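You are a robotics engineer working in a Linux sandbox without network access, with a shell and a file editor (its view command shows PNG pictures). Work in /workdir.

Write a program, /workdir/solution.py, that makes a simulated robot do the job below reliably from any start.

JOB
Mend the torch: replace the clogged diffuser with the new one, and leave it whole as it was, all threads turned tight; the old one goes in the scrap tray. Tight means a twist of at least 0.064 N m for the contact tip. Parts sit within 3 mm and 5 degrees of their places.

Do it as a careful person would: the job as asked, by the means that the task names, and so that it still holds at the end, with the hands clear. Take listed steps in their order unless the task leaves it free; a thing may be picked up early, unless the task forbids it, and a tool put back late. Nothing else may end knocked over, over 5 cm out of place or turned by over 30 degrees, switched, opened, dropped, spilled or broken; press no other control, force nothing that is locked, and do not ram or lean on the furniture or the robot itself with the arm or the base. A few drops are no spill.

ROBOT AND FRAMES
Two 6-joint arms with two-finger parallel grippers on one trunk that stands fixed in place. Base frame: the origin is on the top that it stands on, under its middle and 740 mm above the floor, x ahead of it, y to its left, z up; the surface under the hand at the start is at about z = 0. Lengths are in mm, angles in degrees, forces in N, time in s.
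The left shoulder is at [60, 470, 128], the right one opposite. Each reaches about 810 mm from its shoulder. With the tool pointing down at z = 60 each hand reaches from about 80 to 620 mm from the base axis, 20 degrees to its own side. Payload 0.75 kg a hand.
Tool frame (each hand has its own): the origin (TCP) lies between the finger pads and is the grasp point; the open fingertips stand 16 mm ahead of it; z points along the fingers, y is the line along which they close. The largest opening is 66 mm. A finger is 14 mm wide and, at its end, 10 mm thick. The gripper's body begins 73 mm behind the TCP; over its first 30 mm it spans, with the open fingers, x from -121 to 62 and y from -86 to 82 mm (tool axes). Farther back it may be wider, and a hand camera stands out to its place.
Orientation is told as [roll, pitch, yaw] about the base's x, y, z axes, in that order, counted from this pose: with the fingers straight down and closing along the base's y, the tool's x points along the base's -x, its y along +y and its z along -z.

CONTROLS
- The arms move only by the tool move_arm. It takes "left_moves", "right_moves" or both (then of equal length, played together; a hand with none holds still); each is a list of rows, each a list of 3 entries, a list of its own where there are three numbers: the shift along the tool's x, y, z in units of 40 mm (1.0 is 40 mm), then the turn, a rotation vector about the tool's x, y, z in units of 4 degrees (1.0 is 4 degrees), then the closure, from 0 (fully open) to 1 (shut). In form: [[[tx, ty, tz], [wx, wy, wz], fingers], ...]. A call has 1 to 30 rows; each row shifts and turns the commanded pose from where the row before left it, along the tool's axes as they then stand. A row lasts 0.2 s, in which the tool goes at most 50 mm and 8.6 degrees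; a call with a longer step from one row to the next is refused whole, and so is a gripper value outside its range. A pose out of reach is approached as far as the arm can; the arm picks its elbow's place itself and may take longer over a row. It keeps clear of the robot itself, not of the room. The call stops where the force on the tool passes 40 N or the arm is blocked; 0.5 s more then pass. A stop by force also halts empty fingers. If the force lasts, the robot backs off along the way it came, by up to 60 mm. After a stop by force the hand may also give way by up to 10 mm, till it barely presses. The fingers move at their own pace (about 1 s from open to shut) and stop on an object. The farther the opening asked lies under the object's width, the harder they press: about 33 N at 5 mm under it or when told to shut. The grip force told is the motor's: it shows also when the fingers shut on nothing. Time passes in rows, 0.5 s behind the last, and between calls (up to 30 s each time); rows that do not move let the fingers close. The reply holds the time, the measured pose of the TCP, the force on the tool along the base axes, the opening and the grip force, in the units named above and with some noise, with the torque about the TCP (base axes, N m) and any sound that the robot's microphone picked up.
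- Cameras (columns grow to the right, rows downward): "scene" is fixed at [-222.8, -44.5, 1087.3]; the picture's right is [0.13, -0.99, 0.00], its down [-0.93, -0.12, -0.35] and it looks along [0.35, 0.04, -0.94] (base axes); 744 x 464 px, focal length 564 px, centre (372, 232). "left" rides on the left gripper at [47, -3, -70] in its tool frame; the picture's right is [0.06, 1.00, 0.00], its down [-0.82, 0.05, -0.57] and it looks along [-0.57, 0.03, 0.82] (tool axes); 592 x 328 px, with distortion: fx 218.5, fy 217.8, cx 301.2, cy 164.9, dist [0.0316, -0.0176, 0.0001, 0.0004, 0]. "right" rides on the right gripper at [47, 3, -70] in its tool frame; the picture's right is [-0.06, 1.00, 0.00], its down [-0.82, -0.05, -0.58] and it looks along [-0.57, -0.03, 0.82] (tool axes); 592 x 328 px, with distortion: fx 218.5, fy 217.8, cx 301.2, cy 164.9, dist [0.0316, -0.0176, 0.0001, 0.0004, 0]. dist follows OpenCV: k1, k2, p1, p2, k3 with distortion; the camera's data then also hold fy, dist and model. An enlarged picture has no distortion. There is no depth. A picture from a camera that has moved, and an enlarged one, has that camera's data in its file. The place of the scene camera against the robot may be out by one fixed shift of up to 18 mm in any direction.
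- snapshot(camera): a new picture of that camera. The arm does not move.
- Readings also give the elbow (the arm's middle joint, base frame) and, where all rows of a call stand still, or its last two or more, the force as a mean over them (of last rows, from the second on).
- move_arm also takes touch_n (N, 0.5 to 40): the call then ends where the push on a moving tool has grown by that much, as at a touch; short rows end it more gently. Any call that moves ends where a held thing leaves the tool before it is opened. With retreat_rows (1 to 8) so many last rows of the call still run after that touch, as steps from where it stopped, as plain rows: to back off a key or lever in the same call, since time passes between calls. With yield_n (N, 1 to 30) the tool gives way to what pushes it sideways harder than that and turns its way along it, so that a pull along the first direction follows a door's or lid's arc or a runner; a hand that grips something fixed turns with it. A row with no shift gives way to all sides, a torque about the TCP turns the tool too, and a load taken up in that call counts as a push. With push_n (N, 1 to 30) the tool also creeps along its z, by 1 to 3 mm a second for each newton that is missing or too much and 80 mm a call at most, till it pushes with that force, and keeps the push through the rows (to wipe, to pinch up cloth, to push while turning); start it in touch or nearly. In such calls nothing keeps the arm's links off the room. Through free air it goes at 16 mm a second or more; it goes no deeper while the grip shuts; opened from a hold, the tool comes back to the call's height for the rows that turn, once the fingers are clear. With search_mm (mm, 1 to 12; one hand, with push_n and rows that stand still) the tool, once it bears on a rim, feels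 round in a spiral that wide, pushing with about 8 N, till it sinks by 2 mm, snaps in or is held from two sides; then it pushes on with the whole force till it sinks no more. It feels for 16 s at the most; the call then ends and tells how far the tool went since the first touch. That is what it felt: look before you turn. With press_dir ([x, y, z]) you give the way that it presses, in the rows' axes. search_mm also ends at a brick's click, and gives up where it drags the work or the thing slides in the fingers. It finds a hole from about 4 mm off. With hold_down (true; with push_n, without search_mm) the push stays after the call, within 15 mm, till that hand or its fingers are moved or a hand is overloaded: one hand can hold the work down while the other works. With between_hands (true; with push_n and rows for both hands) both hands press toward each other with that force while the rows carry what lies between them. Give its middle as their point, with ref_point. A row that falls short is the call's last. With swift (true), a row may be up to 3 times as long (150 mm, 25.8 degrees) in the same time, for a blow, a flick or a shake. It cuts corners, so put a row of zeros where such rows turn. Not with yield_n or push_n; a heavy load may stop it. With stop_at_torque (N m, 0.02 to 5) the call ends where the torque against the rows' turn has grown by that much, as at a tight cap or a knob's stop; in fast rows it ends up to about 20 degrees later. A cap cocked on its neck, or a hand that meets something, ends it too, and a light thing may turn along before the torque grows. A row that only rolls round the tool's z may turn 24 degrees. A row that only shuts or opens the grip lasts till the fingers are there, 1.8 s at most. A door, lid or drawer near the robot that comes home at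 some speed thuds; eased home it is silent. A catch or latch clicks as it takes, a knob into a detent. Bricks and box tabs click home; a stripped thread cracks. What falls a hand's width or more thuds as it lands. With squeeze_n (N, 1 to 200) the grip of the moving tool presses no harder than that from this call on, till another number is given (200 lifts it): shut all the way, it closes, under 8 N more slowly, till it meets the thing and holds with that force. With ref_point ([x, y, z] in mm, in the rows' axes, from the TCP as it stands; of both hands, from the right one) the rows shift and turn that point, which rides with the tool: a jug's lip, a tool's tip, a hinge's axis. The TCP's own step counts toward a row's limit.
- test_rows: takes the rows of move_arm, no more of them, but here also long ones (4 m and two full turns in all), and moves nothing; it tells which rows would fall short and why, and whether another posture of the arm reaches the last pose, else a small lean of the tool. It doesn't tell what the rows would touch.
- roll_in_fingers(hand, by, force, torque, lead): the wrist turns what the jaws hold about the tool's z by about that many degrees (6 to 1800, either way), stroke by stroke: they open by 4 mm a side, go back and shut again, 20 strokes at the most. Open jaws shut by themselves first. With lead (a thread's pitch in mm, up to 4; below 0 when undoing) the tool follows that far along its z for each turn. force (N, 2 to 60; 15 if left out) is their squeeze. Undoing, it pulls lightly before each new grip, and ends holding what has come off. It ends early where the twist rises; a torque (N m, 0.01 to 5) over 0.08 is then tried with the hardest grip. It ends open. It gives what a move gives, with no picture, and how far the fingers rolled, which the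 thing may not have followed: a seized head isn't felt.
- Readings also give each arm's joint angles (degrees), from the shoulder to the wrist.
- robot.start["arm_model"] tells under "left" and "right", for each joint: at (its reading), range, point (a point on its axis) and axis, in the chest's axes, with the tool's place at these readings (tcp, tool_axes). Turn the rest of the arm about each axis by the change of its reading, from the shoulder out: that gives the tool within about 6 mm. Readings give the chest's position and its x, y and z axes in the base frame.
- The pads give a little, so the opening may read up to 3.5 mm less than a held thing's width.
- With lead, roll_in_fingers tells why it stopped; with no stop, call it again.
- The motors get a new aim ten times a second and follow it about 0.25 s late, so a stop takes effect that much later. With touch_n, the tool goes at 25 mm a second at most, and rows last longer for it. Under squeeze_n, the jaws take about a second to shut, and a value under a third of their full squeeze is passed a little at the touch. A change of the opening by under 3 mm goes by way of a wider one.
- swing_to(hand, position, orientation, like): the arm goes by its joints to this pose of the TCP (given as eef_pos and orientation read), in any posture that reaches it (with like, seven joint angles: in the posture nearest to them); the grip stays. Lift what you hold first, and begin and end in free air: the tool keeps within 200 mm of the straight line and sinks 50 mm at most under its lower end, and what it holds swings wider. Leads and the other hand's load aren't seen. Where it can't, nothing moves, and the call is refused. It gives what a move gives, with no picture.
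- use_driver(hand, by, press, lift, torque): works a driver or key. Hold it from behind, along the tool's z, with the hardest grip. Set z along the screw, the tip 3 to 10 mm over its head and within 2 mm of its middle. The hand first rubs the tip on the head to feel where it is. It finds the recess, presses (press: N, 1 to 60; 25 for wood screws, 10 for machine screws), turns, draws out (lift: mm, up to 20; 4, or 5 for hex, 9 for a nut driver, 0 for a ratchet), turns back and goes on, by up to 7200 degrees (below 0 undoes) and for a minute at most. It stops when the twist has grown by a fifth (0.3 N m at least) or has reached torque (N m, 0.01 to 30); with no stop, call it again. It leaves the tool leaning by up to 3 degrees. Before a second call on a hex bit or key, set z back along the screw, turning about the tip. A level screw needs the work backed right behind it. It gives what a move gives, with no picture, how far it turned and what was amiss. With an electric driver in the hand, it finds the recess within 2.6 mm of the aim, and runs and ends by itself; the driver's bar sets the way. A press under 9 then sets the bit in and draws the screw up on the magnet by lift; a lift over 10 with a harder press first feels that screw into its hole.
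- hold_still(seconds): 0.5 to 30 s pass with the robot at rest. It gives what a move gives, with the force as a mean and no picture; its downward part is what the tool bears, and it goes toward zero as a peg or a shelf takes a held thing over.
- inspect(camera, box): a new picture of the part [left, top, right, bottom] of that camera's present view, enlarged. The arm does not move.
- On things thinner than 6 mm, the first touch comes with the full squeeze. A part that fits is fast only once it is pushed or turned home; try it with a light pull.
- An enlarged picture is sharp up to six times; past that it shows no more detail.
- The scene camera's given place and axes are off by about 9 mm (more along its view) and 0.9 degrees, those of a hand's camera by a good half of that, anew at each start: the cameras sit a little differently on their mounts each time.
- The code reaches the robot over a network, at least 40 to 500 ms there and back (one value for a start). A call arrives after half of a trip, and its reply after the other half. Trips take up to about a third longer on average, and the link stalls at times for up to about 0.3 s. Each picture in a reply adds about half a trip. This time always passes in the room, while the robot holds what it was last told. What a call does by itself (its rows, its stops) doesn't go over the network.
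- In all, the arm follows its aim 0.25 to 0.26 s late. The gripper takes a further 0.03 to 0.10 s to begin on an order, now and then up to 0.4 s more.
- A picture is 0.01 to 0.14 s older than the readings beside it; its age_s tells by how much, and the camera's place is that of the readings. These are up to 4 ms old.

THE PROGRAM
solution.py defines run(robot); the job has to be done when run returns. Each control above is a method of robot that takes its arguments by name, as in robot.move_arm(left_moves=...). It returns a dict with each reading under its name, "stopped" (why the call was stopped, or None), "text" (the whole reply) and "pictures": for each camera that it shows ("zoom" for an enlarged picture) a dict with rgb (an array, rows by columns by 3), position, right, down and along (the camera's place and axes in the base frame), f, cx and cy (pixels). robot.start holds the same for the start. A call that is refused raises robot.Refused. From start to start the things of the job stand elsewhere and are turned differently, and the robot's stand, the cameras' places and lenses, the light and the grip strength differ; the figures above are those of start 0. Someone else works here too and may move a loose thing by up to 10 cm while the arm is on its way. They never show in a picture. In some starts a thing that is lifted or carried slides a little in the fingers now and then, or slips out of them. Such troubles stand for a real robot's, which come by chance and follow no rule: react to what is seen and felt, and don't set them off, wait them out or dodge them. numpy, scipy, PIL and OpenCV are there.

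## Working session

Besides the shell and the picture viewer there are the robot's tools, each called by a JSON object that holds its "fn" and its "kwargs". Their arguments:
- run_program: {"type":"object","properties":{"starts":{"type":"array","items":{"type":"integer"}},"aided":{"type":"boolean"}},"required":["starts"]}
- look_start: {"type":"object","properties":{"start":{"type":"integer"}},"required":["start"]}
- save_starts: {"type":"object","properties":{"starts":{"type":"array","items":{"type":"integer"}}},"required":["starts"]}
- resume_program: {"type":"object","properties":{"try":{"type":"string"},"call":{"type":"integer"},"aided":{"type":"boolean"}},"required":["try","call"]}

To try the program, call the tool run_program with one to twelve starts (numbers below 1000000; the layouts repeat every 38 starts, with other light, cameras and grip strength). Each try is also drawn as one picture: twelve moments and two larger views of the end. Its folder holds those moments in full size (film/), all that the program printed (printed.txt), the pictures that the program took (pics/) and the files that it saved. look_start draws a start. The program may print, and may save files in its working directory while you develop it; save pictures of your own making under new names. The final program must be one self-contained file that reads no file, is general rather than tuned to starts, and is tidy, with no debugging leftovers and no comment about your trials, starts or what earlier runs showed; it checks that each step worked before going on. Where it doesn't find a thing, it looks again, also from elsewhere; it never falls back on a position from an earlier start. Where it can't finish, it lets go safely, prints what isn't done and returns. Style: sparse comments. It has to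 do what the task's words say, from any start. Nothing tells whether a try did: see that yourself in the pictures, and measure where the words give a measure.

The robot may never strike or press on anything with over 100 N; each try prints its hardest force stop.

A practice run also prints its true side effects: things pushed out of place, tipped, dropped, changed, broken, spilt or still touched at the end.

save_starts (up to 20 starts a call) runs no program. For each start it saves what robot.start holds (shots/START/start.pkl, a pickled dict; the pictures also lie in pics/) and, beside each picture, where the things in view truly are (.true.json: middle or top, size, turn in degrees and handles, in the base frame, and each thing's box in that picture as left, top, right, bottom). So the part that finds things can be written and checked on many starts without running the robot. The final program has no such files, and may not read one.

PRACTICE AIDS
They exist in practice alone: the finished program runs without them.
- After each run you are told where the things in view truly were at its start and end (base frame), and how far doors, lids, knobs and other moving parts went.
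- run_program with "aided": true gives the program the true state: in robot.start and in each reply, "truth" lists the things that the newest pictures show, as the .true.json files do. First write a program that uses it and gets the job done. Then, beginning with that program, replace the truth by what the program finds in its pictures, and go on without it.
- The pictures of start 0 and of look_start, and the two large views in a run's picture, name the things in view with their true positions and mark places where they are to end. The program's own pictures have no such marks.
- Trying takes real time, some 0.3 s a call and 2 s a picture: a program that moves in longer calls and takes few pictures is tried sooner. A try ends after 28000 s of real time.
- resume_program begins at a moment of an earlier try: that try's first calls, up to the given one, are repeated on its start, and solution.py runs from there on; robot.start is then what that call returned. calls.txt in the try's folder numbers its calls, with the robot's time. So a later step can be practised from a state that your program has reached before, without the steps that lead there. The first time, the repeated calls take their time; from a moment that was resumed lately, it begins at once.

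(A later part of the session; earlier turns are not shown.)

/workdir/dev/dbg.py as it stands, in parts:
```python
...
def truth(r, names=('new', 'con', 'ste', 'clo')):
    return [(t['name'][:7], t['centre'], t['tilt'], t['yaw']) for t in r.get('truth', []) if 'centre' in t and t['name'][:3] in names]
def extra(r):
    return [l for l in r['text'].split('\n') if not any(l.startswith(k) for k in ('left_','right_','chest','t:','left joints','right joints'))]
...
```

```bash
cd /workdir && cat src/a_geometry.py src/b_vision.py
```

```text
"""Replace the clogged gas diffuser of a welding torch with two arms."""
import math

import cv2
import numpy as np
from scipy.ndimage import gaussian_filter1d
from scipy.spatial.transform import Rotation

X, Y, Z = np.eye(3)
DEG = math.pi / 180
DOWN = np.diag([-1.0, 1.0, -1.0])
inv = np.linalg.inv
norm = np.linalg.norm


class Failed(Exception):
    pass


# ---------------------------------------------------------------- geometry

def unit(v):
    return v / np.maximum(norm(v, axis=-1, keepdims=True), 1e-12)


def turn(rotvec):
    return Rotation.from_rotvec(rotvec).as_matrix()


def rotvec(R):
    return Rotation.from_matrix(R).as_rotvec()


def frame(R=np.eye(3), p=(0, 0, 0)):
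    T = np.eye(4)
    T[:3, :3], T[:3, 3] = R, p
    return T


def twist(d):
    return frame(turn(d[3:]), d[:3])


def untwist(T):
    return np.r_[T[:3, 3], rotvec(T[:3, :3])]


def apply(T, P):
    return np.asarray(P, float) @ T[:3, :3].T + T[:3, 3]


def shifted(T, d):
    return frame(T[:3, :3], T[:3, 3] + d)


def between(A, B, t):
    return frame(A[:3, :3] @ turn(t * rotvec(A[:3, :3].T @ B[:3, :3])), A[:3, 3] + t * (B[:3, 3] - A[:3, 3]))


def onto(a, b):
    """The least rotation that takes direction a to direction b."""
    c = np.cross(a, b)
    return turn(unit(c) * math.atan2(norm(c), np.dot(a, b)))


def pointing_down(p, yaw, lean=0.0):
    return frame(turn(yaw * Z) @ turn(-lean * Y) @ DOWN, p)


def heading(T):
    return math.atan2(-T[0, 1], T[1, 1])


def wrap(a):
    return (a + math.pi) % (2 * math.pi) - math.pi


def spread(mm, degrees):
    return np.r_[np.broadcast_to(mm, 3), np.broadcast_to(degrees, 3) * DEG]


# ---------------------------------------------------------------- arm kinematics

SIDES = {"left": -1, "right": 1}
UPPER_ARM, CRANK, FOREARM, WRIST = math.hypot(59.55, 300), math.atan2(59.55, 300), 300.0, 199.7
LOWEST = np.array([-170, -98, 16, -80, 12, -170]) * DEG
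HIGHEST = np.array([170, 66, 172, 80, 124, 170]) * DEG


def shoulder(side):
    return np.array([60.0, -470.0 * side, 128.0])


def forward(side, q):
    base = turn(side * q[0] * Z)
    fore = base @ turn((q[1] + q[2]) * Y)
    R = fore @ turn(side * q[3] * Z) @ turn(q[4] * Y) @ turn(side * q[5] * Z)
    elbow = shoulder(side) + UPPER_ARM * base @ turn((q[1] + CRANK) * Y) @ Z
    return frame(R, elbow + FOREARM * fore[:, 2] + WRIST * R[:, 2])


def inverse(side, T):
    w = T[:3, 3] - WRIST * T[:3, 2] - shoulder(side)
    span = np.clip(norm(w), 50, UPPER_ARM + FOREARM - 1e-3)
    slope = math.atan2(math.hypot(w[0], w[1]), w[2])
    upper = slope - math.acos((UPPER_ARM ** 2 + span ** 2 - FOREARM ** 2) / (2 * UPPER_ARM * span))
    fore = slope + math.acos((FOREARM ** 2 + span ** 2 - UPPER_ARM ** 2) / (2 * FOREARM * span))
    waist = math.atan2(w[1], w[0])
    M = (turn(waist * Z) @ turn(fore * Y)).T @ T[:3, :3]
    return np.array([side * waist, upper - CRANK, fore - upper + CRANK, side * math.atan2(M[1, 2], M[0, 2]),
                     math.acos(np.clip(M[2, 2], -1, 1)), side * math.atan2(M[2, 1], -M[2, 0])])


# ---------------------------------------------------------------- fitting shapes to pictures

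class View:
    """A picture without distortion; T is the camera's pose as the robot tells it."""

    def __init__(self, pic):
        rgb, self.f = np.ascontiguousarray(pic["rgb"]), float(pic["f"])
        self.c = np.array([pic["cx"], pic["cy"]], float) - 0.5
        self.size = np.array(rgb.shape[1::-1])
        if pic.get("dist") is not None:
            K = np.array([[self.f, 0, self.c[0]], [0, pic.get("fy", self.f), self.c[1]], [0, 0, 1]])
            square = K.copy()
            square[1, 1] = self.f
            maps = cv2.initUndistortRectifyMap(K, np.asarray(pic["dist"], float), None, square, rgb.shape[1::-1], cv2.CV_32FC1)
            rgb = cv2.remap(rgb, *maps, cv2.INTER_CUBIC, borderMode=cv2.BORDER_REPLICATE)
        self.img = rgb.astype(np.float32)
        axes = np.column_stack([pic["right"], pic["down"], pic["along"]])
        self.T = frame(Rotation.from_matrix(axes).as_matrix(), pic["position"])
        self.covered = np.zeros(rgb.shape[:2], np.uint8)
        self.maps = {}

    def pixels(self, Pc):
        return self.c + self.f * Pc[..., :2] / np.maximum(Pc[..., 2:], 1.0)

    def ray(self, uv):
        return unit(np.r_[(np.asarray(uv) - self.c) / self.f, 1])

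    def shows(self, uv, margin=2):
        inside = ((uv > margin) & (uv < self.size - 1 - margin)).all(-1)
        i = np.clip(np.rint(uv), 0, self.size - 1).astype(int)
        return inside & (self.covered[i[..., 1], i[..., 0]] == 0)

    def sample(self, uv):
        uv = uv.astype(np.float32)
        return cv2.remap(self.img, uv[..., 0], uv[..., 1], cv2.INTER_LINEAR, borderMode=cv2.BORDER_REPLICATE)

    def cover(self, Pc, margin=3):
        hull = cv2.convexHull(np.clip(self.pixels(Pc), -20000, 20000).astype(np.int32))
        cv2.fillConvexPoly(self.covered, hull, 1)
        cv2.polylines(self.covered, [hull], True, 1, 2 * margin)

    def edge_maps(self, step):
        """For 12 directions, how clearly an edge of that direction shows at each pixel, shrunk by step."""
        if step not in self.maps:
            small = cv2.resize(np.sqrt(self.img + 4), None, fx=1 / step, fy=1 / step, interpolation=cv2.INTER_AREA)
            small = cv2.GaussianBlur(small, (0, 0), 0.7)
            gx, gy = cv2.Sobel(small, -1, 1, 0) / 8, cv2.Sobel(small, -1, 0, 1) / 8
            xx, xy, yy = (gx * gx).sum(2), (gx * gy).sum(2), (gy * gy).sum(2)
            covered = cv2.resize(self.covered, small.shape[1::-1], interpolation=cv2.INTER_NEAREST) > 0
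            self.maps[step] = []
            for a in np.arange(12) * math.pi / 12:
                c, s = math.cos(a), math.sin(a)
                across = np.sqrt(np.maximum(c * c * xx + 2 * c * s * xy + s * s * yy, 0))
                along = np.sqrt(np.maximum(xx + yy - across ** 2, 0))
                m = cv2.GaussianBlur(np.maximum(across - 1.5 * along, 0) / (across + 0.35), (0, 0), 0.8)
                m[covered] = 0.15
                self.maps[step].append(m)
        return self.maps[step]


def ring(centre, axis, r, n):
    u = unit(np.cross(axis, Y if abs(axis[1]) < 0.9 else X))
    t = (np.arange(n)[:, None] + 0.5) * 2 * math.pi / n
    out = np.cos(t) * u + np.sin(t) * np.cross(axis, u)
    return np.asarray(centre) + r * out, np.cross(axis, out)


class Shape:
    """Edges to look for, and the round solids that may hide them."""

    def __init__(self):
        self.edges, self.solids = [], []

    def line(self, a, b, n):
        a, b = np.array(a, float), np.array(b, float)
        t = (np.arange(n)[:, None] + 1) / (n + 1)
        self.edges.append((a + t * (b - a), np.tile(unit(b - a), (n, 1))))

    def rectangle(self, x0, x1, y0, y1, z, counts):
        corners = [(x0, y0, z), (x1, y0, z), (x1, y1, z), (x0, y1, z)]
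        for a, b, n in zip(corners, corners[1:] + corners[:1], counts * 2):
            self.line(a, b, n)

    def circle(self, centre, r, n, axis=Z):
        self.edges.append(ring(centre, axis, r, n))

    def cone(self, s0, s1, r0, r1, n=0, origin=(0, 0, 0), axis=Z):
        self.solids.append((np.array(origin, float) + s0 * axis, axis, s1 - s0, r0, r1, n))

    def outline(self, eye):
        edges = list(self.edges)
        for o, a, length, r0, r1, n in self.solids:
            if n:
                h = (eye - o) @ a
                out = eye - o - h * a
                c = np.clip((r0 + (r1 - r0) * h / length) / max(norm(out), 1e-6), -1, 1)
                t = (np.arange(n)[:, None] + 1) / (n + 1)
                for sign in (1, -1):
                    w = c * unit(out) + sign * math.sqrt(1 - c * c) * np.cross(a, unit(out))
                    along = length * a + (r1 - r0) * w
                    edges.append((o + r0 * w + t * along, np.tile(sign * unit(along), (n, 1))))
        return np.vstack([e[0] for e in edges]), np.vstack([e[1] for e in edges])

    def hides(self, P, eye):
        D = eye - P
        hidden = np.zeros(len(P), bool)
        for o, a, length, r0, r1, _ in self.solids:
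            h, dh = (P - o) @ a, D @ a
            dh = np.where(np.abs(dh) < 1e-6, 1e-6, dh)
            ta, tb = (0.2 - h) / dh, (length - 0.2 - h) / dh
            lo, hi = np.maximum(np.minimum(ta, tb), 0), np.minimum(np.maximum(ta, tb), 1)
            p, d = P - o - h[:, None] * a, D - dh[:, None] * a
            k = (r1 - r0) / length
            r, dr = r0 - 0.2 + k * h, k * dh
            A, B, C = (d * d).sum(1) - dr * dr, (p * d).sum(1) - r * dr, (p * p).sum(1) - r * r
            for t in (lo, hi, np.clip(-B / np.where(np.abs(A) < 1e-9, 1e-9, A), lo, hi)):
                hidden |= (hi > lo) & (A * t * t + 2 * B * t + C < 0)
        return hidden

    def hull(self):
        return np.vstack([ring(o + s * a, a, r, 16)[0] for o, a, length, r0, r1, _ in self.solids
                          for s, r in ((0, r0), (length, r1))])

    def project(self, view, T):
        """The edge points that face the camera: index, place in the camera's frame, pixel and normal."""
        eye = inv(T)[:3, 3]
        P, D = self.outline(eye)
        Pc = apply(T, P)
        index = np.flatnonzero(~self.hides(P, eye) & (Pc[:, 2] > 10))
        Pc = Pc[index]
        uv = view.pixels(Pc)
        tangent = unit(view.pixels(Pc + 0.1 * D[index] @ T[:3, :3].T) - uv)
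        return index, Pc, uv, tangent[:, ::-1] * [1, -1]


def edges_across(view, uv, normal, reach):
    """Offsets and strengths of the colour edges that cross each normal."""
    d = np.arange(-reach - 2, reach + 3, dtype=float)
    tangent = normal[:, ::-1] * [1, -1]
    base = uv[:, None] + d[None, :, None] * normal[:, None]
    strips = [np.sqrt(view.sample(base + k * tangent[:, None]) + 4) for k in (-2, -1, 0, 1, 2)]
    g = norm(gaussian_filter1d(sum(strips) / 5, 0.7, axis=1, order=1), axis=2)
    sideways = norm(strips[4] + strips[3] - strips[1] - strips[0], axis=2)[:, 2:-2] / 6
    before, here, after = g[:, 1:-3], g[:, 2:-2], g[:, 3:-1]
    fine = 0.5 * (before - after) / np.minimum(before - 2 * here + after, -1e-6)
    real = (here > before) & (here >= after) & (here > 0.12) & (sideways < 0.6 * here)
    return d[2:-2] + np.clip(fine, -0.5, 0.5), np.where(real, here / (here + 0.6), 0)


class Fit:
    """A shape's pose T in a camera's frame, drawn to the picture's edges and held near a guess."""

    def __init__(self, view, shape, T, doubt, widths=(6, 4, 2.5, 1.5, 1, 0.8), guess=None):
        guess = T if guess is None else guess
        prior = np.diag(1 / doubt ** 2) if doubt.ndim == 1 else inv(doubt)
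        self.T, self.match, self.count = T, 0.0, 0
        for w in widths:
            index, Pc, uv, n = shape.project(view, self.T)
            seen = view.shows(uv)
            if seen.sum() < 12:
                self.match = 0.0
                return
            index, Pc, uv, n = index[seen], Pc[seen], uv[seen], n[seen]
            offset, strength = edges_across(view, uv, n, int(3 * w + 2))
            slope = np.c_[n, -(n * Pc[:, :2]).sum(1) / Pc[:, 2]] * (view.f / Pc[:, 2:]) @ self.T[:3, :3]
            J = np.c_[slope, np.cross(apply(inv(self.T), Pc), slope)]
            strayed, step, rows = untwist(inv(guess) @ self.T), np.zeros(6), np.arange(len(uv))
            for _ in range(5):
                score = strength * np.exp(-0.5 * ((offset - (J @ step)[:, None]) / w) ** 2)
                best = score.argmax(1)
                target, top = offset[rows, best], score[rows, best]
                weight = top * top / (score.sum(1) + 0.1) / (w * w)
                self.information = J.T @ (J * weight[:, None])
                step = np.linalg.solve(self.information + prior, J.T @ (weight * target) - prior @ strayed)
            self.T = self.T @ twist(step)
            self.match, self.count = float((top > 0.1).mean()), len(uv)
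        self.index, self.found, self.normal, self.weight = index, uv + target[:, None] * n, n, weight


def slide(view, shape, poses, reach, step, keep=3):
    """Try each pose at every shift in the picture; gives the best few as (score, pose)."""
    maps, r = view.edge_maps(step), int(math.ceil(reach / step))
    padded = [np.pad(m, 2 * r + 1, constant_values=0.15) for m in maps]
    results = []
    for T in poses:
        _, _, uv, n = shape.project(view, T)
        at = np.rint((uv + 0.5) / step - 0.5).astype(int) + r + 1
        near = ((at >= 0) & (at + 2 * r < padded[0].shape[::-1])).all(1)
        if near.sum() < 12:
            continue
        bins = np.rint(np.arctan2(n[:, 1], n[:, 0]) * 12 / math.pi).astype(int) % 12
        votes = np.zeros((2 * r + 1, 2 * r + 1), np.float32)
        for (x, y), k in zip(at[near], bins[near]):
            votes += padded[k][y:y + 2 * r + 1, x:x + 2 * r + 1]
        y, x = np.unravel_index(votes.argmax(), votes.shape)
        middle = uv[near].mean(0)
        swing = onto(view.ray(middle), view.ray(middle + step * np.array([x - r, y - r])))
        results.append(((votes[y, x] + 0.15 * (~near).sum()) / len(uv), frame(swing) @ T))
    return sorted(results, key=lambda e: -e[0])[:keep]
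```

```bash
cd /workdir && cat src/c_models.py src/d_hand.py
```

```text
# ---------------------------------------------------------------- the things, in mm

SEAT = {"nozzle": 125.0, "diffuser": 145.0, "tip": 159.0}
LENGTH = {"nozzle": 76.0, "diffuser": 22.0, "tip": 40.0}
WIDTH = {"nozzle": 26.0, "diffuser": 18.0, "tip": 12.0}
G = dict(x0=-29, x1=148.3, w=43.8, pz=8, bx0=-14.9, bx1=134.7, by=31.9, br=7.7, bz=9, lx0=9.85, lx1=80, ly0=24.7, ly1=41.1, hz=98.3, ang=24.1,
         h0=58, h1=147, hr=18.6, c0=84, c1=112, cr=24.7, nr=8.9, col0=117.8, colr=12.9, bdr=9.65, bd1=144, postr=5, post1=166, hole=3,
         dr=9, dri=5.5, hex1=23, tr0=6, tr1=3.65, studr=3, nzr=13, nzk=60, nzt=10.2, nzi=8.6)


def add_part(shape, name, foot=0.0, g=G):
    o = (0, 0, foot)
    top = (0, 0, foot + LENGTH[name])
    if name == "nozzle":
        shape.cone(0, g['nzk'], g['nzr'], g['nzr'], 16, o)
        shape.cone(g['nzk'], 76, g['nzr'], g['nzt'], 5, o)
        shape.circle(o, g['nzr'], 30)
        shape.circle(top, g['nzt'], 30)
        shape.circle(top, g['nzi'], 30)
    elif name == "diffuser":
        shape.cone(0, 22, g['dr'], g['dr'], 10, o)
        shape.circle(o, g['dr'], 30)
        shape.circle(top, g['dr'], 30)
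    else:
        shape.cone(0, 8, g['studr'], g['studr'], 4, o)
        shape.cone(8, g['hex1'], 6.5, 6.5, 0, o)
        shape.cone(g['hex1'], 40, g['tr0'], g['tr1'], 8, o)
        shape.circle(top, g['tr1'], 20)
    return shape


def torch_shape(parts, g=G):
    """The torch on its plate: the origin is under the post and x runs toward the handle."""
    s = Shape()
    s.rectangle(g['x0'], g['x1'], -g['w'], g['w'], g['pz'], (30, 15))
    s.rectangle(g['lx0'], g['lx1'], g['ly0'], g['ly1'], g['pz'] + .3, (16, 5))
    for x in (g['bx0'], g['bx1']):
        for y in (-g['by'], g['by']):
            s.circle((x, y, g['bz']), g['br'], 14)
            s.cone(9, 14, 5.5, 5.5, 0, (x, y, 0))
    knee, axis = np.array([0, 0, g['hz']]), turn(g['ang'] * DEG * Y) @ X
    for s0, s1, r, n in ((8, 42, g['nr'], 6), (42, g['h0'], 15, 0), (g['h0'], g['c0'], g['hr'], 8), (g['c0'], g['c1'], g['cr'], 8), (g['c1'], g['h1'], g['hr'], 8)):
        s.cone(s0, s1, r, r, n, knee, axis)
    for along in (g['c0'], g['c1']):
        s.circle(knee + along * axis, g['cr'], 30, axis)
    s.cone(8, 50, 20, 20, 0, (90, 0, 0))
    s.cone(92, g['col0'], 9, 9)
    s.cone(g['col0'], 125, g['colr'], g['colr'], 3)
    s.circle((0, 0, g['col0']), g['colr'], 30)
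    if "nozzle" in parts:
        return add_part(s, "nozzle", SEAT["nozzle"], g)
    s.cone(125, g['bd1'], g['bdr'], g['bdr'], 8)
    s.circle((0, 0, 125), g['bdr'], 24)
    if "diffuser" in parts:
        add_part(s, "diffuser", SEAT["diffuser"], g)
    else:
        s.cone(145, g['post1'], g['postr'], g['postr'], 8)
        s.circle((0, 0, g['post1']), g['postr'], 24)
    if "tip" in parts:
        add_part(s, "tip", SEAT["tip"], g)
    return s


def finger_lines(opening, sign):
    """A finger's outline as the hand's camera sees it: near edge, end and far edge, in the tool's frame."""
    corners = np.array([[13.6, 14.7, -14.9], [7.5, 1.6, 15.1], [7.5, 0, 15.1], [-2.3, 0, 15.1], [-16.9, 4.05, -24.9]])
    return (corners + [0, opening / 2, 0]) * [1, sign, 1]


def fingers_shape(opening):
    s = Shape()
    for sign in (1, -1):
        a, b, c, d, e = finger_lines(opening, sign)
        s.line(b, a, 14)
        s.line(c, d, 6)
        s.line(d, e, 14)
    return s


# ---------------------------------------------------------------- a hand

FULL_OPENING = 66.0
# Doubt about the six joints' zeros, and about the torch's place: x, y, z and turn.
FIRST_DOUBT = np.r_[np.array([0.6, 0.6, 0.6, 2.5, 2.5, 2.5]) * DEG, 15, 15, 1, 2.5 * DEG]


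class Hand:
    """One arm. Its poses are true ones, in the frame in which the torch was found."""

    def __init__(self, robot, name):
        self.robot, self.name, self.side = robot, name, SIDES[name]
        self.reply, self.closure, self.heard = robot.start, 0.0, []
        self.command = self.reading()
        self.lens = View(robot.start["pictures"][name])
        self.told_mount = inv(self.reading()) @ self.lens.T
        self.mount = self.told_mount
        self.errors, self.doubt, self.last_posture = np.zeros(10), np.diag(FIRST_DOUBT ** 2), None
        self.held, self.grip = None, None

    # readings

    def reading(self):
        R = Rotation.from_euler("xyz", self.reply[self.name + "_orientation"], degrees=True).as_matrix()
        return frame(R @ DOWN, self.reply[self.name + "_eef_pos"])

    def opening(self):
        return self.reply[self.name + "_grip_width"]

    def corrected(self, reading, errors=None):
        e = self.errors if errors is None else errors
        q = inverse(self.side, reading)
        return frame(turn(e[9] * Z), e[6:9]) @ forward(self.side, q + e[:6]) @ inv(forward(self.side, q)) @ reading

    def pose(self):
        return self.corrected(self.reading())

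    def as_read(self, T):
        bare = inv(frame(turn(self.errors[9] * Z), self.errors[6:9])) @ T
        q = inverse(self.side, bare)
        return forward(self.side, q - self.errors[:6]) @ inv(forward(self.side, q)) @ bare

    def reaches(self, T):
        q = inverse(self.side, self.as_read(T))
        return bool(((q > LOWEST) & (q < HIGHEST)).all())

    def bearing(self, p):
        d = np.asarray(p)[:2] - shoulder(self.side)[:2]
        return math.atan2(d[1], d[0])

    def support(self):
        """Upward force on the tool, taken from the shoulder's torque, which carries the least friction."""
        arm = (self.reading()[:3, 3] - shoulder(self.side)) / 1000
        torque = np.cross(arm, self.reply[self.name + "_contact_force"]) + self.reply[self.name + "_ft_torque"]
        return float(torque @ unit(np.cross(arm, Z))) / math.hypot(arm[0], arm[1])

    # motion

    def call(self, control, **arguments):
        self.reply = getattr(self.robot, control)(**arguments)
        self.heard += [line for line in self.reply["text"].splitlines() if line.startswith("heard")]
        return self.reply

    def play(self, poses, rest=0, **options):
        rows, last = [], self.command
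        for T in poses + [poses[-1] if poses else last] * rest:
            d = untwist(inv(last) @ T)
            rows.append([(d[:3] / 40).tolist(), (d[3:] / DEG / 4).tolist(), self.closure])
            last = T
        for i in range(0, len(rows), 30):
            if self.call("move_arm", **{self.name + "_moves": rows[i:i + 30]}, **options)["stopped"]:
                self.command = self.reading()
                return False
        self.command = last
        return True

    def nudge(self, shift, swing=np.eye(3), speed=20.0, rest=0, **options):
        end = frame(swing @ self.command[:3, :3], self.command[:3, 3] + shift)
        n = max(1, math.ceil(max(norm(shift) / speed, norm(rotvec(swing)) / (5 * DEG))))
        n = n if n < 3 else math.ceil(1.5 * n)
        eased = [t * t * (3 - 2 * t) for t in np.arange(1, n + 1) / n]
        return self.play([between(self.command, end, t) for t in eased], rest, **options)

    def miss(self, T):
        goal, now = self.as_read(T), self.reading()
        return goal[:3, 3] - now[:3, 3], rotvec(goal[:3, :3] @ now[:3, :3].T)

    def move(self, T, speed=30.0):
        shift, swing = self.miss(T)
        if not self.nudge(shift, turn(swing), speed):
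            raise Failed(f"the {self.name} arm was stopped: {self.reply['stopped']}")

    def settle(self, T, level=0.7, height=2.5, tilt=0.8, tries=10):
        """Close in on a pose against the joints' friction."""
        for i in range(tries):
            shift, swing = self.miss(T)
            if norm(shift[:2]) < level and abs(shift[2]) < height and norm(swing) < tilt * DEG:
                return True
            gain = 1.0 if norm(shift) > 10 else 0.7
            self.nudge(gain * shift * [1, 1, 1 if abs(shift[2]) > 5 else 0.5], turn(gain * swing))
        return False

    def open_to(self, width):
        self.closure = float(np.clip(1 - width / FULL_OPENING, 0, 1))
        self.play([], 1)

    def shut(self, newtons=200):
        self.closure = 1.0
        self.play([], 2, squeeze_n=newtons)
        return self.opening()

    # sight

    def picture(self, points=None, margin=12):
        """A picture, enlarged round the given points of the tool's frame, and the reading at which it was taken."""
        if points is None:
            view = View(self.robot.snapshot(camera=self.name)["pictures"][self.name])
        else:
            uv = self.lens.pixels(apply(inv(self.mount), points))
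            low, high = np.maximum(uv.min(0) - margin, 0), np.minimum(uv.max(0) + margin, self.lens.size)
            half = np.maximum((high - low) / 2, self.lens.size / 10)
            middle = np.clip((low + high) / 2, half, self.lens.size - half)
            box = [int(v) for v in np.r_[middle - half, middle + half]]
            view = View(self.robot.inspect(camera=self.name, box=box)["pictures"]["zoom"])
        return view, view.T @ inv(self.told_mount)

    def cover_fingers(self, view):
        for sign in (1, -1):
            a, b, _, d, e = finger_lines(self.opening(), sign)
            view.cover(apply(inv(self.mount), [b, d, b + 2 * (a - b), d + 1.8 * (e - d), a + [0, sign * 40, -25]]))

    def calibrate(self):
        """Find where the camera truly sits, from the outline of the fingers."""
        view, _ = self.picture()
        shape, guess = fingers_shape(self.opening()), inv(self.told_mount)
        depths = [frame(p=dz * Z) @ guess @ frame(p=dx * X) for dz in range(-15, 16, 3) for dx in (-8, 0, 8)]
        fits = [Fit(view, shape, guess @ frame(p=T[:3, 3] @ guess[:3, :3] - guess[:3, 3] @ guess[:3, :3]), spread(6, 0.3), guess=guess)
                for _, T in slide(view, shape, depths, 45, 2, 4)]
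        best = max(fits, key=lambda fit: fit.match)
        if best.match > 0.88:
            self.mount = inv(best.T)
        return best.match > 0.88

    def sight(self, shape, place, search=False, enlarge=True):
        """Look at a fixed thing of known place, and learn from it where the hand truly is."""
        corners = apply(inv(self.pose()) @ place, shape.outline(apply(inv(place) @ self.pose(), self.mount[:3, 3]))[0])
        view, reading = self.picture(corners if enlarge else None, 45 if search else 12)
        self.cover_fingers(view)
        if self.held:
            view.cover(apply(inv(self.mount) @ self.grip, add_part(Shape(), self.held).hull()), 6)

        def seen(errors):
            return inv(self.corrected(reading, errors) @ self.mount) @ place

        q = inverse(self.side, reading)
        moved = 0 if self.last_posture is None else norm((q - self.last_posture)[:5]) / DEG
        doubt = self.doubt + np.diag((FIRST_DOUBT * min(0.02 + 0.004 * moved, 0.3)) ** 2)
        guess = seen(self.errors)
        H = np.column_stack([untwist(inv(guess) @ seen(self.errors + d)) * 1e3 for d in np.diag(FIRST_DOUBT) / 1e3]) / FIRST_DOUBT
        expected = H @ doubt @ H.T + np.diag(spread(0.3, 0.1) ** 2)
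        zoom = view.f / self.lens.f
        starts = [guess]
        if search:
            poses = [guess @ frame(turn(a * DEG * Z), dz * Z) for a in (-4, 0, 4) for dz in (-10, 0, 10)]
            starts = [T for _, T in slide(view, shape, poses, 50 * zoom, max(1, round(zoom)), 3)]
        fits = [Fit(view, shape, T, 4 * expected, (4 * zoom, 3 * zoom, 2 * zoom, 3, 2, 1.4, 1), guess) for T in starts]
        fit = max(fits, key=lambda f: f.match, default=None)
        self.debug = (view, shape, fit)
        if fit is None or fit.match < 0.7:
            return False
        noise = 2 * inv(fit.information + inv(100 * expected)) + np.diag(spread(0.15, 0.05) ** 2)
        gain = doubt @ H.T @ inv(H @ doubt @ H.T + noise)
        self.errors = self.errors + gain @ untwist(inv(guess) @ fit.T)
        self.doubt, self.last_posture = doubt - gain @ H @ doubt, q
        return True
```

```bash
cd /workdir && cat dev/dbg.py dev/e1.py dev/build.sh dev/util.py dev/last.py; cat runs/010_start0/printed.txt | head -150
```

```text
import pickle
np.set_printoptions(precision=2, suppress=True, linewidth=200)
class Rec:
    def __init__(s, robot): s.robot = robot; s.start = robot.start; s.Refused = robot.Refused; s.log = []; s.tag = None; s.items = []
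    def __getattr__(s, name):
        def call(**kw):
            r = getattr(s.robot, name)(**kw); s.log.append((name, kw, s.tag, {k: v for k, v in r.items() if k != 'pictures'})); s.last = r; return r
        return call
    def save(s):
        pickle.dump((s.start, s.log), open('log.pkl', 'wb')); pickle.dump(s.items, open('items.pkl', 'wb'))
def truth(r, names=('new', 'con', 'ste', 'clo')):
    return [(t['name'][:7], t['centre'], t['tilt'], t['yaw']) for t in r.get('truth', []) if 'centre' in t and t['name'][:3] in names]
def extra(r):
    return [l for l in r['text'].split('\n') if not any(l.startswith(k) for k in ('left_','right_','chest','t:','left joints','right joints'))]
def st(tag, h):
    T = h.pose(); r = h.reply
    print(tag, 't', r['t'], T[:3,3], 'tilt', np.degrees(T[:2,2]), 'yaw %.1f' % math.degrees(heading(T)), 'sup %.1f' % h.support(), 'tz', r[h.name+'_ft_torque'][2], 'w', h.opening(), r[h.name+'_grasp_force'], r['stopped'] or '', extra(r) or '')
def overlay(view, shape, fit, name):
    im = cv2.convertScaleAbs(view.img, alpha=1.2); im[view.covered > 0] = im[view.covered > 0] // 2 + np.uint8([0, 0, 30])
    if fit is not None:
        for u in shape.project(view, fit.T)[2]:
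            if abs(u).max() < 2000: cv2.circle(im, (int(u[0]*16), int(u[1]*16)), 12, (255,255,0), -1, cv2.LINE_AA, 4)
    cv2.imwrite(name, im[..., ::-1])
def run(robot):
    robot = Rec(robot)
    try: exp(robot)
    finally: robot.save()
def exp(robot):
    T = {t['name']: t for t in robot.start['truth']}['steel gas nozzle']
    c = np.array(T['centre']) * [1,1,0]; place = frame(turn(-T['yaw']*DEG*Z), c)
    A = Hand(robot, 'left' if T['yaw'] < 0 else 'right'); s = A.side
    yaw = A.bearing(c)
    parts = {'nozzle','diffuser','tip'}
    def look(h, **k):
        e = h.pose(); ok = h.sight(torch_shape(parts), place, **k); v, sh, fit = h.debug
        print('  sight', ok, '%.2f %d' % (fit.match, fit.count), h.pose()[:3,3]-e[:3,3], np.degrees(h.errors[:6]), h.errors[6:9])
        robot.items.append((list(robot.last['pictures'].values())[0], v.covered, set(parts), fit.T)); overlay(v, sh, fit, 'o%02d.png' % len(robot.items))
    A.move(pointing_down([200, -300*s, 300], 50*s*DEG)); print('calib', A.calibrate(), A.mount[:3,3])
    A.move(pointing_down(c + [0, -140*s, 290], yaw)); look(A, search=True)
    A.move(pointing_down(c + [0, -60*s, 270], yaw)); look(A)
    G1 = pointing_down(c + [0,0,235], yaw); A.open_to(45); A.move(G1); look(A); A.settle(G1); st('above', A)
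    G2 = pointing_down(c + [0,0,178], yaw); A.move(G2); print(A.settle(G2)); look(A); st('at', A)
    A.shut(); st('shut', A); print(truth(robot.snapshot(camera=A.name)))
    A.held = 'nozzle'; A.grip = inv(A.pose()) @ frame(p=c + [0,0,125]); parts.remove('nozzle')
    for i in range(3):
        A.nudge(np.array([0,0,30.]), speed=10); st('up', A)
    look(A); print(truth(robot.last))
    P = np.array([150, -230*s, 270]); A.move(pointing_down(P, A.bearing(P))); P[2] = 70
    G3 = pointing_down(P, A.bearing(P)); A.move(G3); A.settle(G3); st('low', A); print(truth(robot.snapshot(camera=A.name)))
    A.nudge(np.array([0,0,-30.]), speed=3, touch_n=4); st('touch', A); print(truth(A.reply))
    A.open_to(45); st('open', A); print(truth(A.reply)); A.held = None
    A.nudge(np.array([0,0,190.])); print(truth(robot.snapshot(camera=A.name)))
    G1 = pointing_down(c + [0,0,230], yaw); A.open_to(30); A.move(G1); look(A); A.settle(G1); st('above', A)
    G2 = pointing_down(c + [0,0,186], yaw); A.move(G2); print(A.settle(G2)); look(A); st('at', A)
    A.shut(15); st('shut', A); print(truth(robot.inspect(camera=A.name, box=[240,90,360,210])))
    r = A.call('roll_in_fingers', hand=A.name, by=-180, force=30, lead=-1.0); st('roll', A); print(r['text'], truth(r))
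    robot.inspect(camera=A.name, box=[240,90,360,210])
#!/bin/bash
cd /workdir
if [ -n "$1" ]; then cat src/*.py dev/dbg.py "$1" > solution.py; else cat src/*.py > solution.py; fi
cat src/*.py dev/dbg.py > dev/sol.py
python3 -m py_compile solution.py
import json, pickle, numpy as np, cv2
from PIL import Image
def load_start(s): return pickle.load(open(f'/workdir/shots/{s}/start.pkl','rb'))
def load_pic(path):
    d=json.load(open(path[:-4]+'.json'))
    for k in ('position','right','down','along','dist'):
        if k in d: d[k]=np.array(d[k],float)
    d['rgb']=np.array(Image.open(path).convert('RGB'))
    return d
def proj(p,X):
    X=np.atleast_2d(X)-p['position']
    z=X@p['along']; x=X@p['right']/z; y=X@p['down']/z
    if 'dist' in p:
        k1,k2,p1,p2,k3=p['dist']; r2=x*x+y*y; g=1+k1*r2+k2*r2*r2
        x,y=x*g+2*p1*x*y+p2*(r2+2*x*x), y*g+p1*(r2+2*y*y)+2*p2*x*y
    return np.c_[p['cx']+p['f']*x,p['cy']+p.get('fy',p['f'])*y]
def sheet(ims,cols,out,w=None):
    ims=[np.asarray(Image.open(i).convert('RGB')) if isinstance(i,str) else i for i in ims]
    w=w or ims[0].shape[1]
    ims=[cv2.resize(i,(w,int(round(i.shape[0]*w/i.shape[1]))),interpolation=cv2.INTER_AREA) for i in ims]
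    h=max(i.shape[0] for i in ims); rows=(len(ims)+cols-1)//cols
    W=np.zeros((rows*h,cols*w,3),np.uint8)
    for k,i in enumerate(ims): W[(k//cols)*h:(k//cols)*h+i.shape[0],(k%cols)*w:(k%cols+1)*w]=i
    Image.fromarray(W).save(out)
import sys,glob; sys.path.insert(0,'/workdir/dev')
from util import *
# usage: last.py RUN|- cols width idx...
run=sorted(glob.glob('/workdir/runs/*'))[-1] if sys.argv[1]=='-' else glob.glob('/workdir/runs/'+sys.argv[1]+'*')[0]
fs=sorted(f for f in glob.glob(run+'/pics/*.png') if '/000_' not in f)
if len(sys.argv)>4: fs=[fs[int(i)] for i in sys.argv[4:]]
print(run,[f.split('/')[-1] for f in fs])
sheet(fs,int(sys.argv[2]),'/workdir/pics/t.png',int(sys.argv[3]))
calib True [ 41.61  -5.89 -70.26]
  sight True 0.91 412 [ 7.87  0.28 -1.84] [-0.01  0.23  0.16 -2.51  1.64  0.43] [ 0.62 -6.84 -0.03]
  sight True 0.95 352 [-0.86  1.49  0.29] [ 0.01  0.16  0.19 -2.38  1.55  0.72] [ 0.11 -4.54 -0.06]
  sight True 0.91 230 [-0.58  1.13  0.7 ] [ 0.03  0.02  0.27 -2.36  1.42  0.93] [-0.25 -3.07 -0.11]
above t 14.3 [145.16 -10.05 234.75] tilt [-0.15  0.13] yaw -80.0 sup -1.6 tz 0.0 w 44.9 0.1  
True
  sight True 0.90 226 [-0.39  0.2   0.38] [ 0.04 -0.03  0.29 -2.36  1.39  0.94] [-0.59 -2.82 -0.1 ]
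at t 21.3 [144.47  -9.16 179.23] tilt [-0.33 -0.17] yaw -80.1 sup -1.5 tz 0.0 w 44.9 0.1  
shut t 22.9 [144.37  -9.67 181.5 ] tilt [-0.42 -0.29] yaw -80.0 sup 0.2 tz 0.03 w 25.1 32.5  
[('new dif', [74.0, -202.0, 11.0], 0, 156.0), ('contact', [145.0, -10.0, 179.0], 0, -90.0), ('steel g', [145.0, -10.0, 163.0], 0, -90.0)]
up t 24.5 [143.97  -9.27 217.85] tilt [-0.21 -1.07] yaw -79.9 sup -3.4 tz 0.04 w 25.0 33.0  ['heard: pop']
up t 26.1 [144.52 -10.39 247.79] tilt [-0.26 -1.08] yaw -79.6 sup -3.7 tz 0.04 w 25.0 33.1  
up t 27.8 [144.17 -11.31 277.98] tilt [-0.37 -1.11] yaw -79.3 sup -3.9 tz 0.03 w 25.0 32.9  
  sight True 0.96 192 [-0.01  0.31 -0.49] [ 0.04  0.04  0.25 -2.37  1.3   0.95] [-0.74 -2.13 -0.17]
[('new dif', [74.0, -202.0, 11.0], 0, 156.0), ('contact', [145.0, -10.0, 179.0], 0, -90.0), ('steel g', [145.0, -12.0, 260.0], 1, -89.0), ('clogged', [145.0, -10.0, 156.0], 0, -90.0)]
low t 41.3 [150.3  230.68  69.87] tilt [-0.09  0.17] yaw -69.5 sup -2.2 tz 0.01 w 25.0 33.6  
[('new dif', [74.0, -202.0, 11.0], 0, 156.0), ('contact', [145.0, -10.0, 179.0], 0, -90.0), ('steel g', [152.0, 230.0, 51.0], 0, -80.0), ('clogged', [145.0, -10.0, 156.0], 0, -90.0)]
touch t 44.0 [150.75 229.23  56.84] tilt [ 0.08 -0.51] yaw -69.5 sup 1.3 tz -0.01 w 25.0 32.8 stopped in row 10 (left hand): the force on the tool changed by as much as was asked; the commanded pose now lies on the row's line, as far along as the tool got ["stopped in row 10 (left hand): the force on the tool changed by as much as was asked; the commanded pose now lies on the row's line, as far along as the tool got"]
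[('new dif', [74.0, -202.0, 11.0], 0, 156.0), ('contact', [145.0, -10.0, 179.0], 0, -90.0), ('steel g', [153.0, 229.0, 38.0], 0, -80.0), ('clogged', [145.0, -10.0, 156.0], 0, -90.0)]
open t 45.1 [150.56 229.53  56.84] tilt [ 0.08 -0.52] yaw -69.5 sup 1.5 tz -0.02 w 45.4 0.0  
[('new dif', [74.0, -202.0, 11.0], 0, 156.0), ('contact', [145.0, -10.0, 179.0], 0, -90.0), ('steel g', [153.0, 229.0, 38.0], 0, -80.0), ('clogged', [145.0, -10.0, 156.0], 0, -90.0)]
[('new dif', [74.0, -202.0, 11.0], 0, 156.0), ('contact', [145.0, -10.0, 179.0], 0, -90.0), ('steel g', [153.0, 229.0, 38.0], 0, -80.0), ('clogged', [145.0, -10.0, 156.0], 0, -90.0)]
  sight True 0.97 233 [ 0.19 -0.19  0.14] [ 0.04  0.04  0.23 -2.36  1.36  0.92] [-0.49 -2.43 -0.18]
above t 60.5 [144.58 -11.14 227.56] tilt [-0.19 -0.07] yaw -80.0 sup 1.1 tz 0.0 w 30.1 0.0  
True
  sight True 0.93 231 [-0.12  0.03  0.38] [ 0.04  0.02  0.18 -2.39  1.44  0.92] [-0.64 -2.52 -0.19]
at t 62.3 [145.25  -9.55 184.09] tilt [0.11 0.4 ] yaw -80.1 sup 0.6 tz 0.0 w 30.1 0.1  
shut t 64.4 [144.36  -9.55 185.26] tilt [0.03 0.19] yaw -80.3 sup -1.7 tz -0.06 w 12.7 12.3  
[('new dif', [74.0, -202.0, 11.0], 0, 156.0), ('contact', [145.0, -10.0, 179.0], 0, -90.0), ('steel g', [153.0, 229.0, 38.0], 0, -80.0), ('clogged', [145.0, -10.0, 156.0], 0, -90.0)]
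roll t 103.6 [144.55  -9.44 184.83] tilt [-0.04  0.03] yaw 93.4 sup 2.6 tz -0.02 w 13.0 32.8 the arm has no room for the strokes ['fingers rolled: -156.0', 'strokes: 5', 'stopped: the arm has no room for the strokes']
t: 103.6
left_eef_pos: [138.4, -12.6, 186.4]
left_orientation: [2.2, 1.9, 93.0]
left_contact_force: [0.7, -3.1, 3.4]
left_ft_torque: [0.22, 0.02, -0.02]
left_grip_width: 13.0
left_grasp_force: 32.8
left_joint angles: [79.8, 25.7, 0.0, 61.9, 2.5, 90.8, 172.8]
left_elbow: [90.5, 288.2, 372.2]
right_eef_pos: [286.2, -304.7, 349.6]
right_orientation: [-0.4, 0.8, 0.1]
right_contact_force: [0.4, -0.6, 0.1]
right_ft_torque: [0.0, -0.02, 0.01]
right_grip_width: 66.0
right_grasp_force: 0.0
right_joint angles: [36.0, -10.0, 0.0, 77.4, 0.2, 113.6, 35.9]
right_elbow: [66.0, -465.5, 435.1]
chest position: [0.0, 0.0, 128.0]
chest axes: [[1.0, 0.0, 0.0], [0.0, 1.0, 0.0], [0.0, 0.0, 1.0]]
fingers rolled: -156.0
strokes: 5
stopped: the arm has no room for the strokes [('new dif', [74.0, -202.0, 11.0], 0, 156.0), ('contact', [145.0, -10.0, 180.0], 0, 71.0), ('steel g', [153.0, 229.0, 38.0], 0, -80.0), ('clogged', [145.0, -10.0, 156.0], 0, -90.0)]
```

```bash
cd /workdir && ls runs/010_start0 runs/010_start0/film runs/010_start0/pics | head -80; tail -5 runs/010_start0/calls.txt | cut -c1-300; python3 -c "
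import pickle
d=pickle.load(open('shots/0/start.pkl','rb'))
print(d['arm_model'])
"
```

```text
runs/010_start0:
calls.txt
film
film.png
items.pkl
log.pkl
o01.png
o02.png
o03.png
o04.png
o05.png
o06.png
o07.png
pics
printed.txt
solution.py

runs/010_start0/film:
00_0s.png
01_7s.png
02_13s.png
03_19s.png
04_25s.png
05_31s.png
06_41s.png
07_49s.png
08_54s.png
09_60s.png
10_104s.png
11_104s.png

runs/010_start0/pics:
000_left.json
000_left.png
000_right.json
000_right.png
000_scene.json
000_scene.png
002_left.json
002_left.png
005_zoom.json
005_zoom.png
007_zoom.json
007_zoom.png
011_zoom.json
011_zoom.png
023_zoom.json
023_zoom.png
025_left.json
025_left.png
030_zoom.json
030_zoom.png
046_left.json
046_left.png
051_left.json
051_left.png
054_zoom.json
054_zoom.png
069_zoom.json
069_zoom.png
071_zoom.json
071_zoom.png
074_zoom.json
074_zoom.png
59 62.3 s inspect
60 64.4 s move_arm
61 64.4 s inspect
62 103.6 s roll_in_fingers
63 103.6 s inspect
{'left': {'at': [0.11, -17.76, 0.0, 85.68, -0.09, 112.77, 0.08], 'range': [[-175.0, 175.0], [-104.0, 70.0], [0.0, 0.0], [2.0, 178.0], [-175.0, 175.0], [-105.0, 126.0], [-175.0, 175.0]], 'point': [[60.0, 470.0, -48.0], [60.0, 470.0, 0.0], [60.0, 470.0, 0.0], [25.2, 470.1, 303.9], [210.5, 469.7, 379.1], [303.2, 469.5, 416.7], [301.9, 469.7, 312.0]], 'axis': [[0.0, 0.0, -1.0], [0.0019, 1.0, 0.0], [0.0, 0.0, 0.0], [0.0019, 1.0, 0.0], [-0.9266, 0.0018, -0.376], [0.0013, 1.0, 0.0014], [0.0119, -0.0014, 0.9999]], 'slides': [False, False, False, False, False, False, False], 'tcp': [300.9, 469.8, 217.0], 'tool_axes': [[-0.9999, -0.0009, 0.0111], [-0.0008, 1.0, 0.0015], [-0.0111, 0.0014, -0.9999]]}, 'right': {'at': [36.05, -10.17, 0.0, 77.52, -0.01, 113.43, 35.88], 'range': [[-175.0, 175.0], [-104.0, 70.0], [0.0, 0.0], [2.0, 178.0], [-175.0, 175.0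], [-105.0, 126.0], [-175.0, 175.0]], 'point': [[60.0, -470.0, -48.0], [60.0, -470.0, 0.0], [60.0, -470.0, 0.0], [64.6, -466.7, 305.8], [213.8, -358.1, 382.8], [288.4, -303.7, 421.3], [287.3, -304.6, 316.6]], 'axis': [[0.0, 0.0, 1.0], [-0.5884, 0.8085, 0.0], [0.0, 0.0, 0.0], [-0.5884, 0.8085, 0.0], [0.7462, 0.5431, 0.385], [-0.5884, 0.8086, -0.0001], [-0.0111, -0.0082, -0.9999]], 'slides': [False, False, False, False, False, False, False], 'tcp': [286.3, -305.4, 221.6], 'tool_axes': [[-0.9999, -0.0019, 0.0103], [-0.002, 1.0, -0.0082], [-0.0103, -0.0082, -0.9999]]}}
```

View /workdir/start0/pics/000_scene.png

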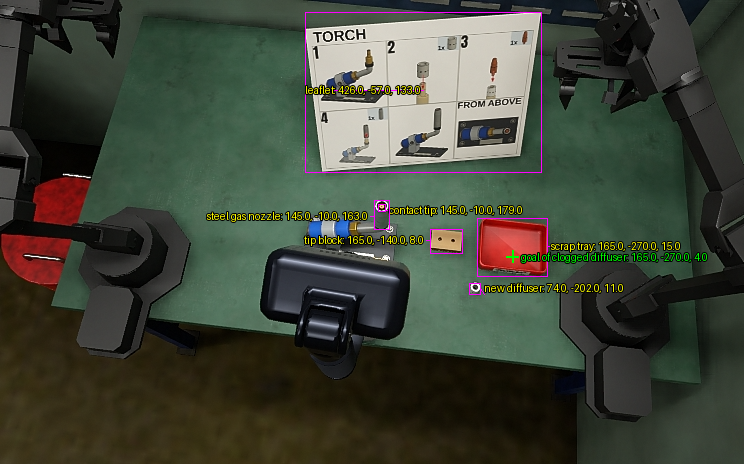

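```bash
cd /workdir && cat > dev/e2.py <<'EOF'
def exp(robot):
    def show(tag, r):
        print(tag, r['t'], r['left_eef_pos'], r['left_orientation'], 'j6', r['left_joint angles'][6], 'w', r['left_grip_width'], r['left_grasp_force'], 'tz', r['left_ft_torque'][2], extra(r), truth(robot.snapshot(camera='left'), ('con',)))
    show('start', robot.start)
    for by in (-30, -60, -120, -90):
        show('roll %d' % by, robot.roll_in_fingers(hand='left', by=by, force=20, lead=-1.0))
EOF
dev/build.sh dev/e2.py
```

```text
(no output)
```

{"fn": "resume_program", "kwargs": {"try": "010_start0", "call": 60, "aided": true}}

```text
start 0: the program crashed; ended at 64 s after 0 calls; force stops 0; side effects: contact tip is still touched; picture: runs/011_start0/film.png
truly, at the start (base frame, mm): new diffuser middle [74.0, -202.0, 11.0], turned 156.0 degrees; contact tip middle [145.0, -10.0, 179.0], turned -90.0 degrees; steel gas nozzle middle [145.0, -10.0, 163.0], turned -90.0 degrees; scrap tray top [165.0, -270.0, 4.0], turned -90.0 degrees; scrap tray middle [165.0, -270.0, 15.0], turned -90.0 degrees; leaflet middle [426.0, -57.0, 133.0], turned -78.0 degrees; tip block middle [165.0, -140.0, 8.0], turned -90.0 degrees
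truly, at the end (base frame, mm): new diffuser middle [74.0, -202.0, 11.0], turned 156.0 degrees; steel gas nozzle middle [153.0, 228.0, 38.0], turned -80.0 degrees; scrap tray top [165.0, -270.0, 4.0], turned -90.0 degrees; tip block middle [165.0, -140.0, 8.0], turned -90.0 degrees; leaflet middle [426.0, -57.0, 133.0], turned -78.0 degrees; scrap tray middle [165.0, -270.0, 15.0], turned -90.0 degrees
Traceback (most recent call last):
KeyError: 'run'
```

```bash
cd /workdir && head -4 dev/e1.py > dev/runexp.py && cat dev/runexp.py && sed -i '1,4d' dev/e1.py && sed -i 's#dev/dbg.py "$1"#dev/dbg.py dev/runexp.py "$1"#' dev/build.sh && dev/build.sh dev/e2.py && tail -12 solution.py
```

```text
def run(robot):
    robot = Rec(robot)
    try: exp(robot)
    finally: robot.save()
            if abs(u).max() < 2000: cv2.circle(im, (int(u[0]*16), int(u[1]*16)), 12, (255,255,0), -1, cv2.LINE_AA, 4)
    cv2.imwrite(name, im[..., ::-1])
def run(robot):
    robot = Rec(robot)
    try: exp(robot)
    finally: robot.save()
def exp(robot):
    def show(tag, r):
        print(tag, r['t'], r['left_eef_pos'], r['left_orientation'], 'j6', r['left_joint angles'][6], 'w', r['left_grip_width'], r['left_grasp_force'], 'tz', r['left_ft_torque'][2], extra(r), truth(robot.snapshot(camera='left'), ('con',)))
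    show('start', robot.start)
    for by in (-30, -60, -120, -90):
        show('roll %d' % by, robot.roll_in_fingers(hand='left', by=by, force=20, lead=-1.0))
```

{"fn": "resume_program", "kwargs": {"try": "010_start0", "call": 60, "aided": true}}

```text
start 0: the program ran to its end; ended at 122 s after 9 calls; force stops 0; side effects: none; picture: runs/012_start0/film.png
truly, at the start (base frame, mm): new diffuser middle [74.0, -202.0, 11.0], turned 156.0 degrees; contact tip middle [145.0, -10.0, 179.0], turned -90.0 degrees; steel gas nozzle middle [145.0, -10.0, 163.0], turned -90.0 degrees; scrap tray top [165.0, -270.0, 4.0], turned -90.0 degrees; scrap tray middle [165.0, -270.0, 15.0], turned -90.0 degrees; leaflet middle [426.0, -57.0, 133.0], turned -78.0 degrees; tip block middle [165.0, -140.0, 8.0], turned -90.0 degrees
truly, at the end (base frame, mm): new diffuser middle [74.0, -202.0, 11.0], turned 156.0 degrees; contact tip middle [145.0, -10.0, 180.0], turned -147.0 degrees; steel gas nozzle middle [153.0, 228.0, 38.0], turned -80.0 degrees; clogged diffuser middle [145.0, -10.0, 156.0], turned -90.0 degrees; scrap tray top [165.0, -270.0, 4.0], turned -90.0 degrees; tip block middle [165.0, -140.0, 8.0], turned -90.0 degrees; leaflet middle [426.0, -57.0, 133.0], turned -78.0 degrees; scrap tray middle [165.0, -270.0, 15.0], turned -90.0 degrees
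start 64.2 [137.8, -12.1, 186.4] [-2.2, -1.4, -80.6] j6 -0.8 w 12.5 11.7 tz -0.06 [] [('contact', [145.0, -10.0, 179.0], 0, -90.0)]
roll -30 69.2 [138.0, -11.9, 186.9] [-2.8, -0.1, -50.6] j6 29.3 w 21.3 0.0 tz -0.03 ['fingers rolled: -30.0', 'strokes: 1'] [('contact', [145.0, -10.0, 179.0], 0, -60.0)]
roll -60 75.7 [139.1, -11.7, 189.0] [-1.5, 2.4, 9.5] j6 89.2 w 21.3 0.1 tz 0.0 ['fingers rolled: -60.0', 'strokes: 1'] [('contact', [145.0, -10.0, 179.0], 0, 0.0)]
roll -120 108.5 [137.8, -12.9, 190.8] [0.0, 2.6, 43.2] j6 123.3 w 39.8 0.1 tz 0.0 ['fingers rolled: -120.0', 'strokes: 3'] [('contact', [145.0, -10.0, 180.0], 0, 124.0)]
roll -90 121.8 [138.0, -13.8, 189.8] [1.1, 2.6, 73.0] j6 153.0 w 22.1 0.2 tz 0.0 ['fingers rolled: -90.0', 'strokes: 2'] [('contact', [145.0, -10.0, 180.0], 0, -147.0)]
```

```bash
cd /workdir && cat > dev/e2.py <<'EOF'
def exp(robot):
    def show(tag, r, pic=True):
        print(tag, r['t'], r['left_eef_pos'], r['left_orientation'], 'j6', r['left_joint angles'][6], 'w', r['left_grip_width'], r['left_grasp_force'], 'tz', r['left_ft_torque'][2], extra(r), truth(robot.inspect(camera='left', box=[240,90,360,210]), ('con',)) if pic else '')
    O = [0,0,0]
    def roll(deg, g): 
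        n = math.ceil(abs(deg)/20); return [[O, [0,0,deg/n/4], g]]*n
    op = 1-22/66
    show('start', robot.start)
    show('open', robot.move_arm(left_moves=[[O,O,op]] + [[[0,0,4/40],O,op]] + roll(60, op)))
    for i in range(14):
        show('shut', robot.move_arm(left_moves=[[O,O,1]]*2, squeeze_n=20), False)
        show('roll', robot.move_arm(left_moves=roll(-120, 1)), False)
        r = robot.move_arm(left_moves=[[[0,0,-8/40],O,1]]+[[O,O,1]]*2); show('pull', r)
        robot.move_arm(left_moves=[[[0,0,8/40],O,1]]+[[O,O,1]]*1)
        show('back', robot.move_arm(left_moves=[[O,O,op]] + roll(120, op)), False)
EOF
dev/build.sh dev/e2.py
```

```text
(no output)
```

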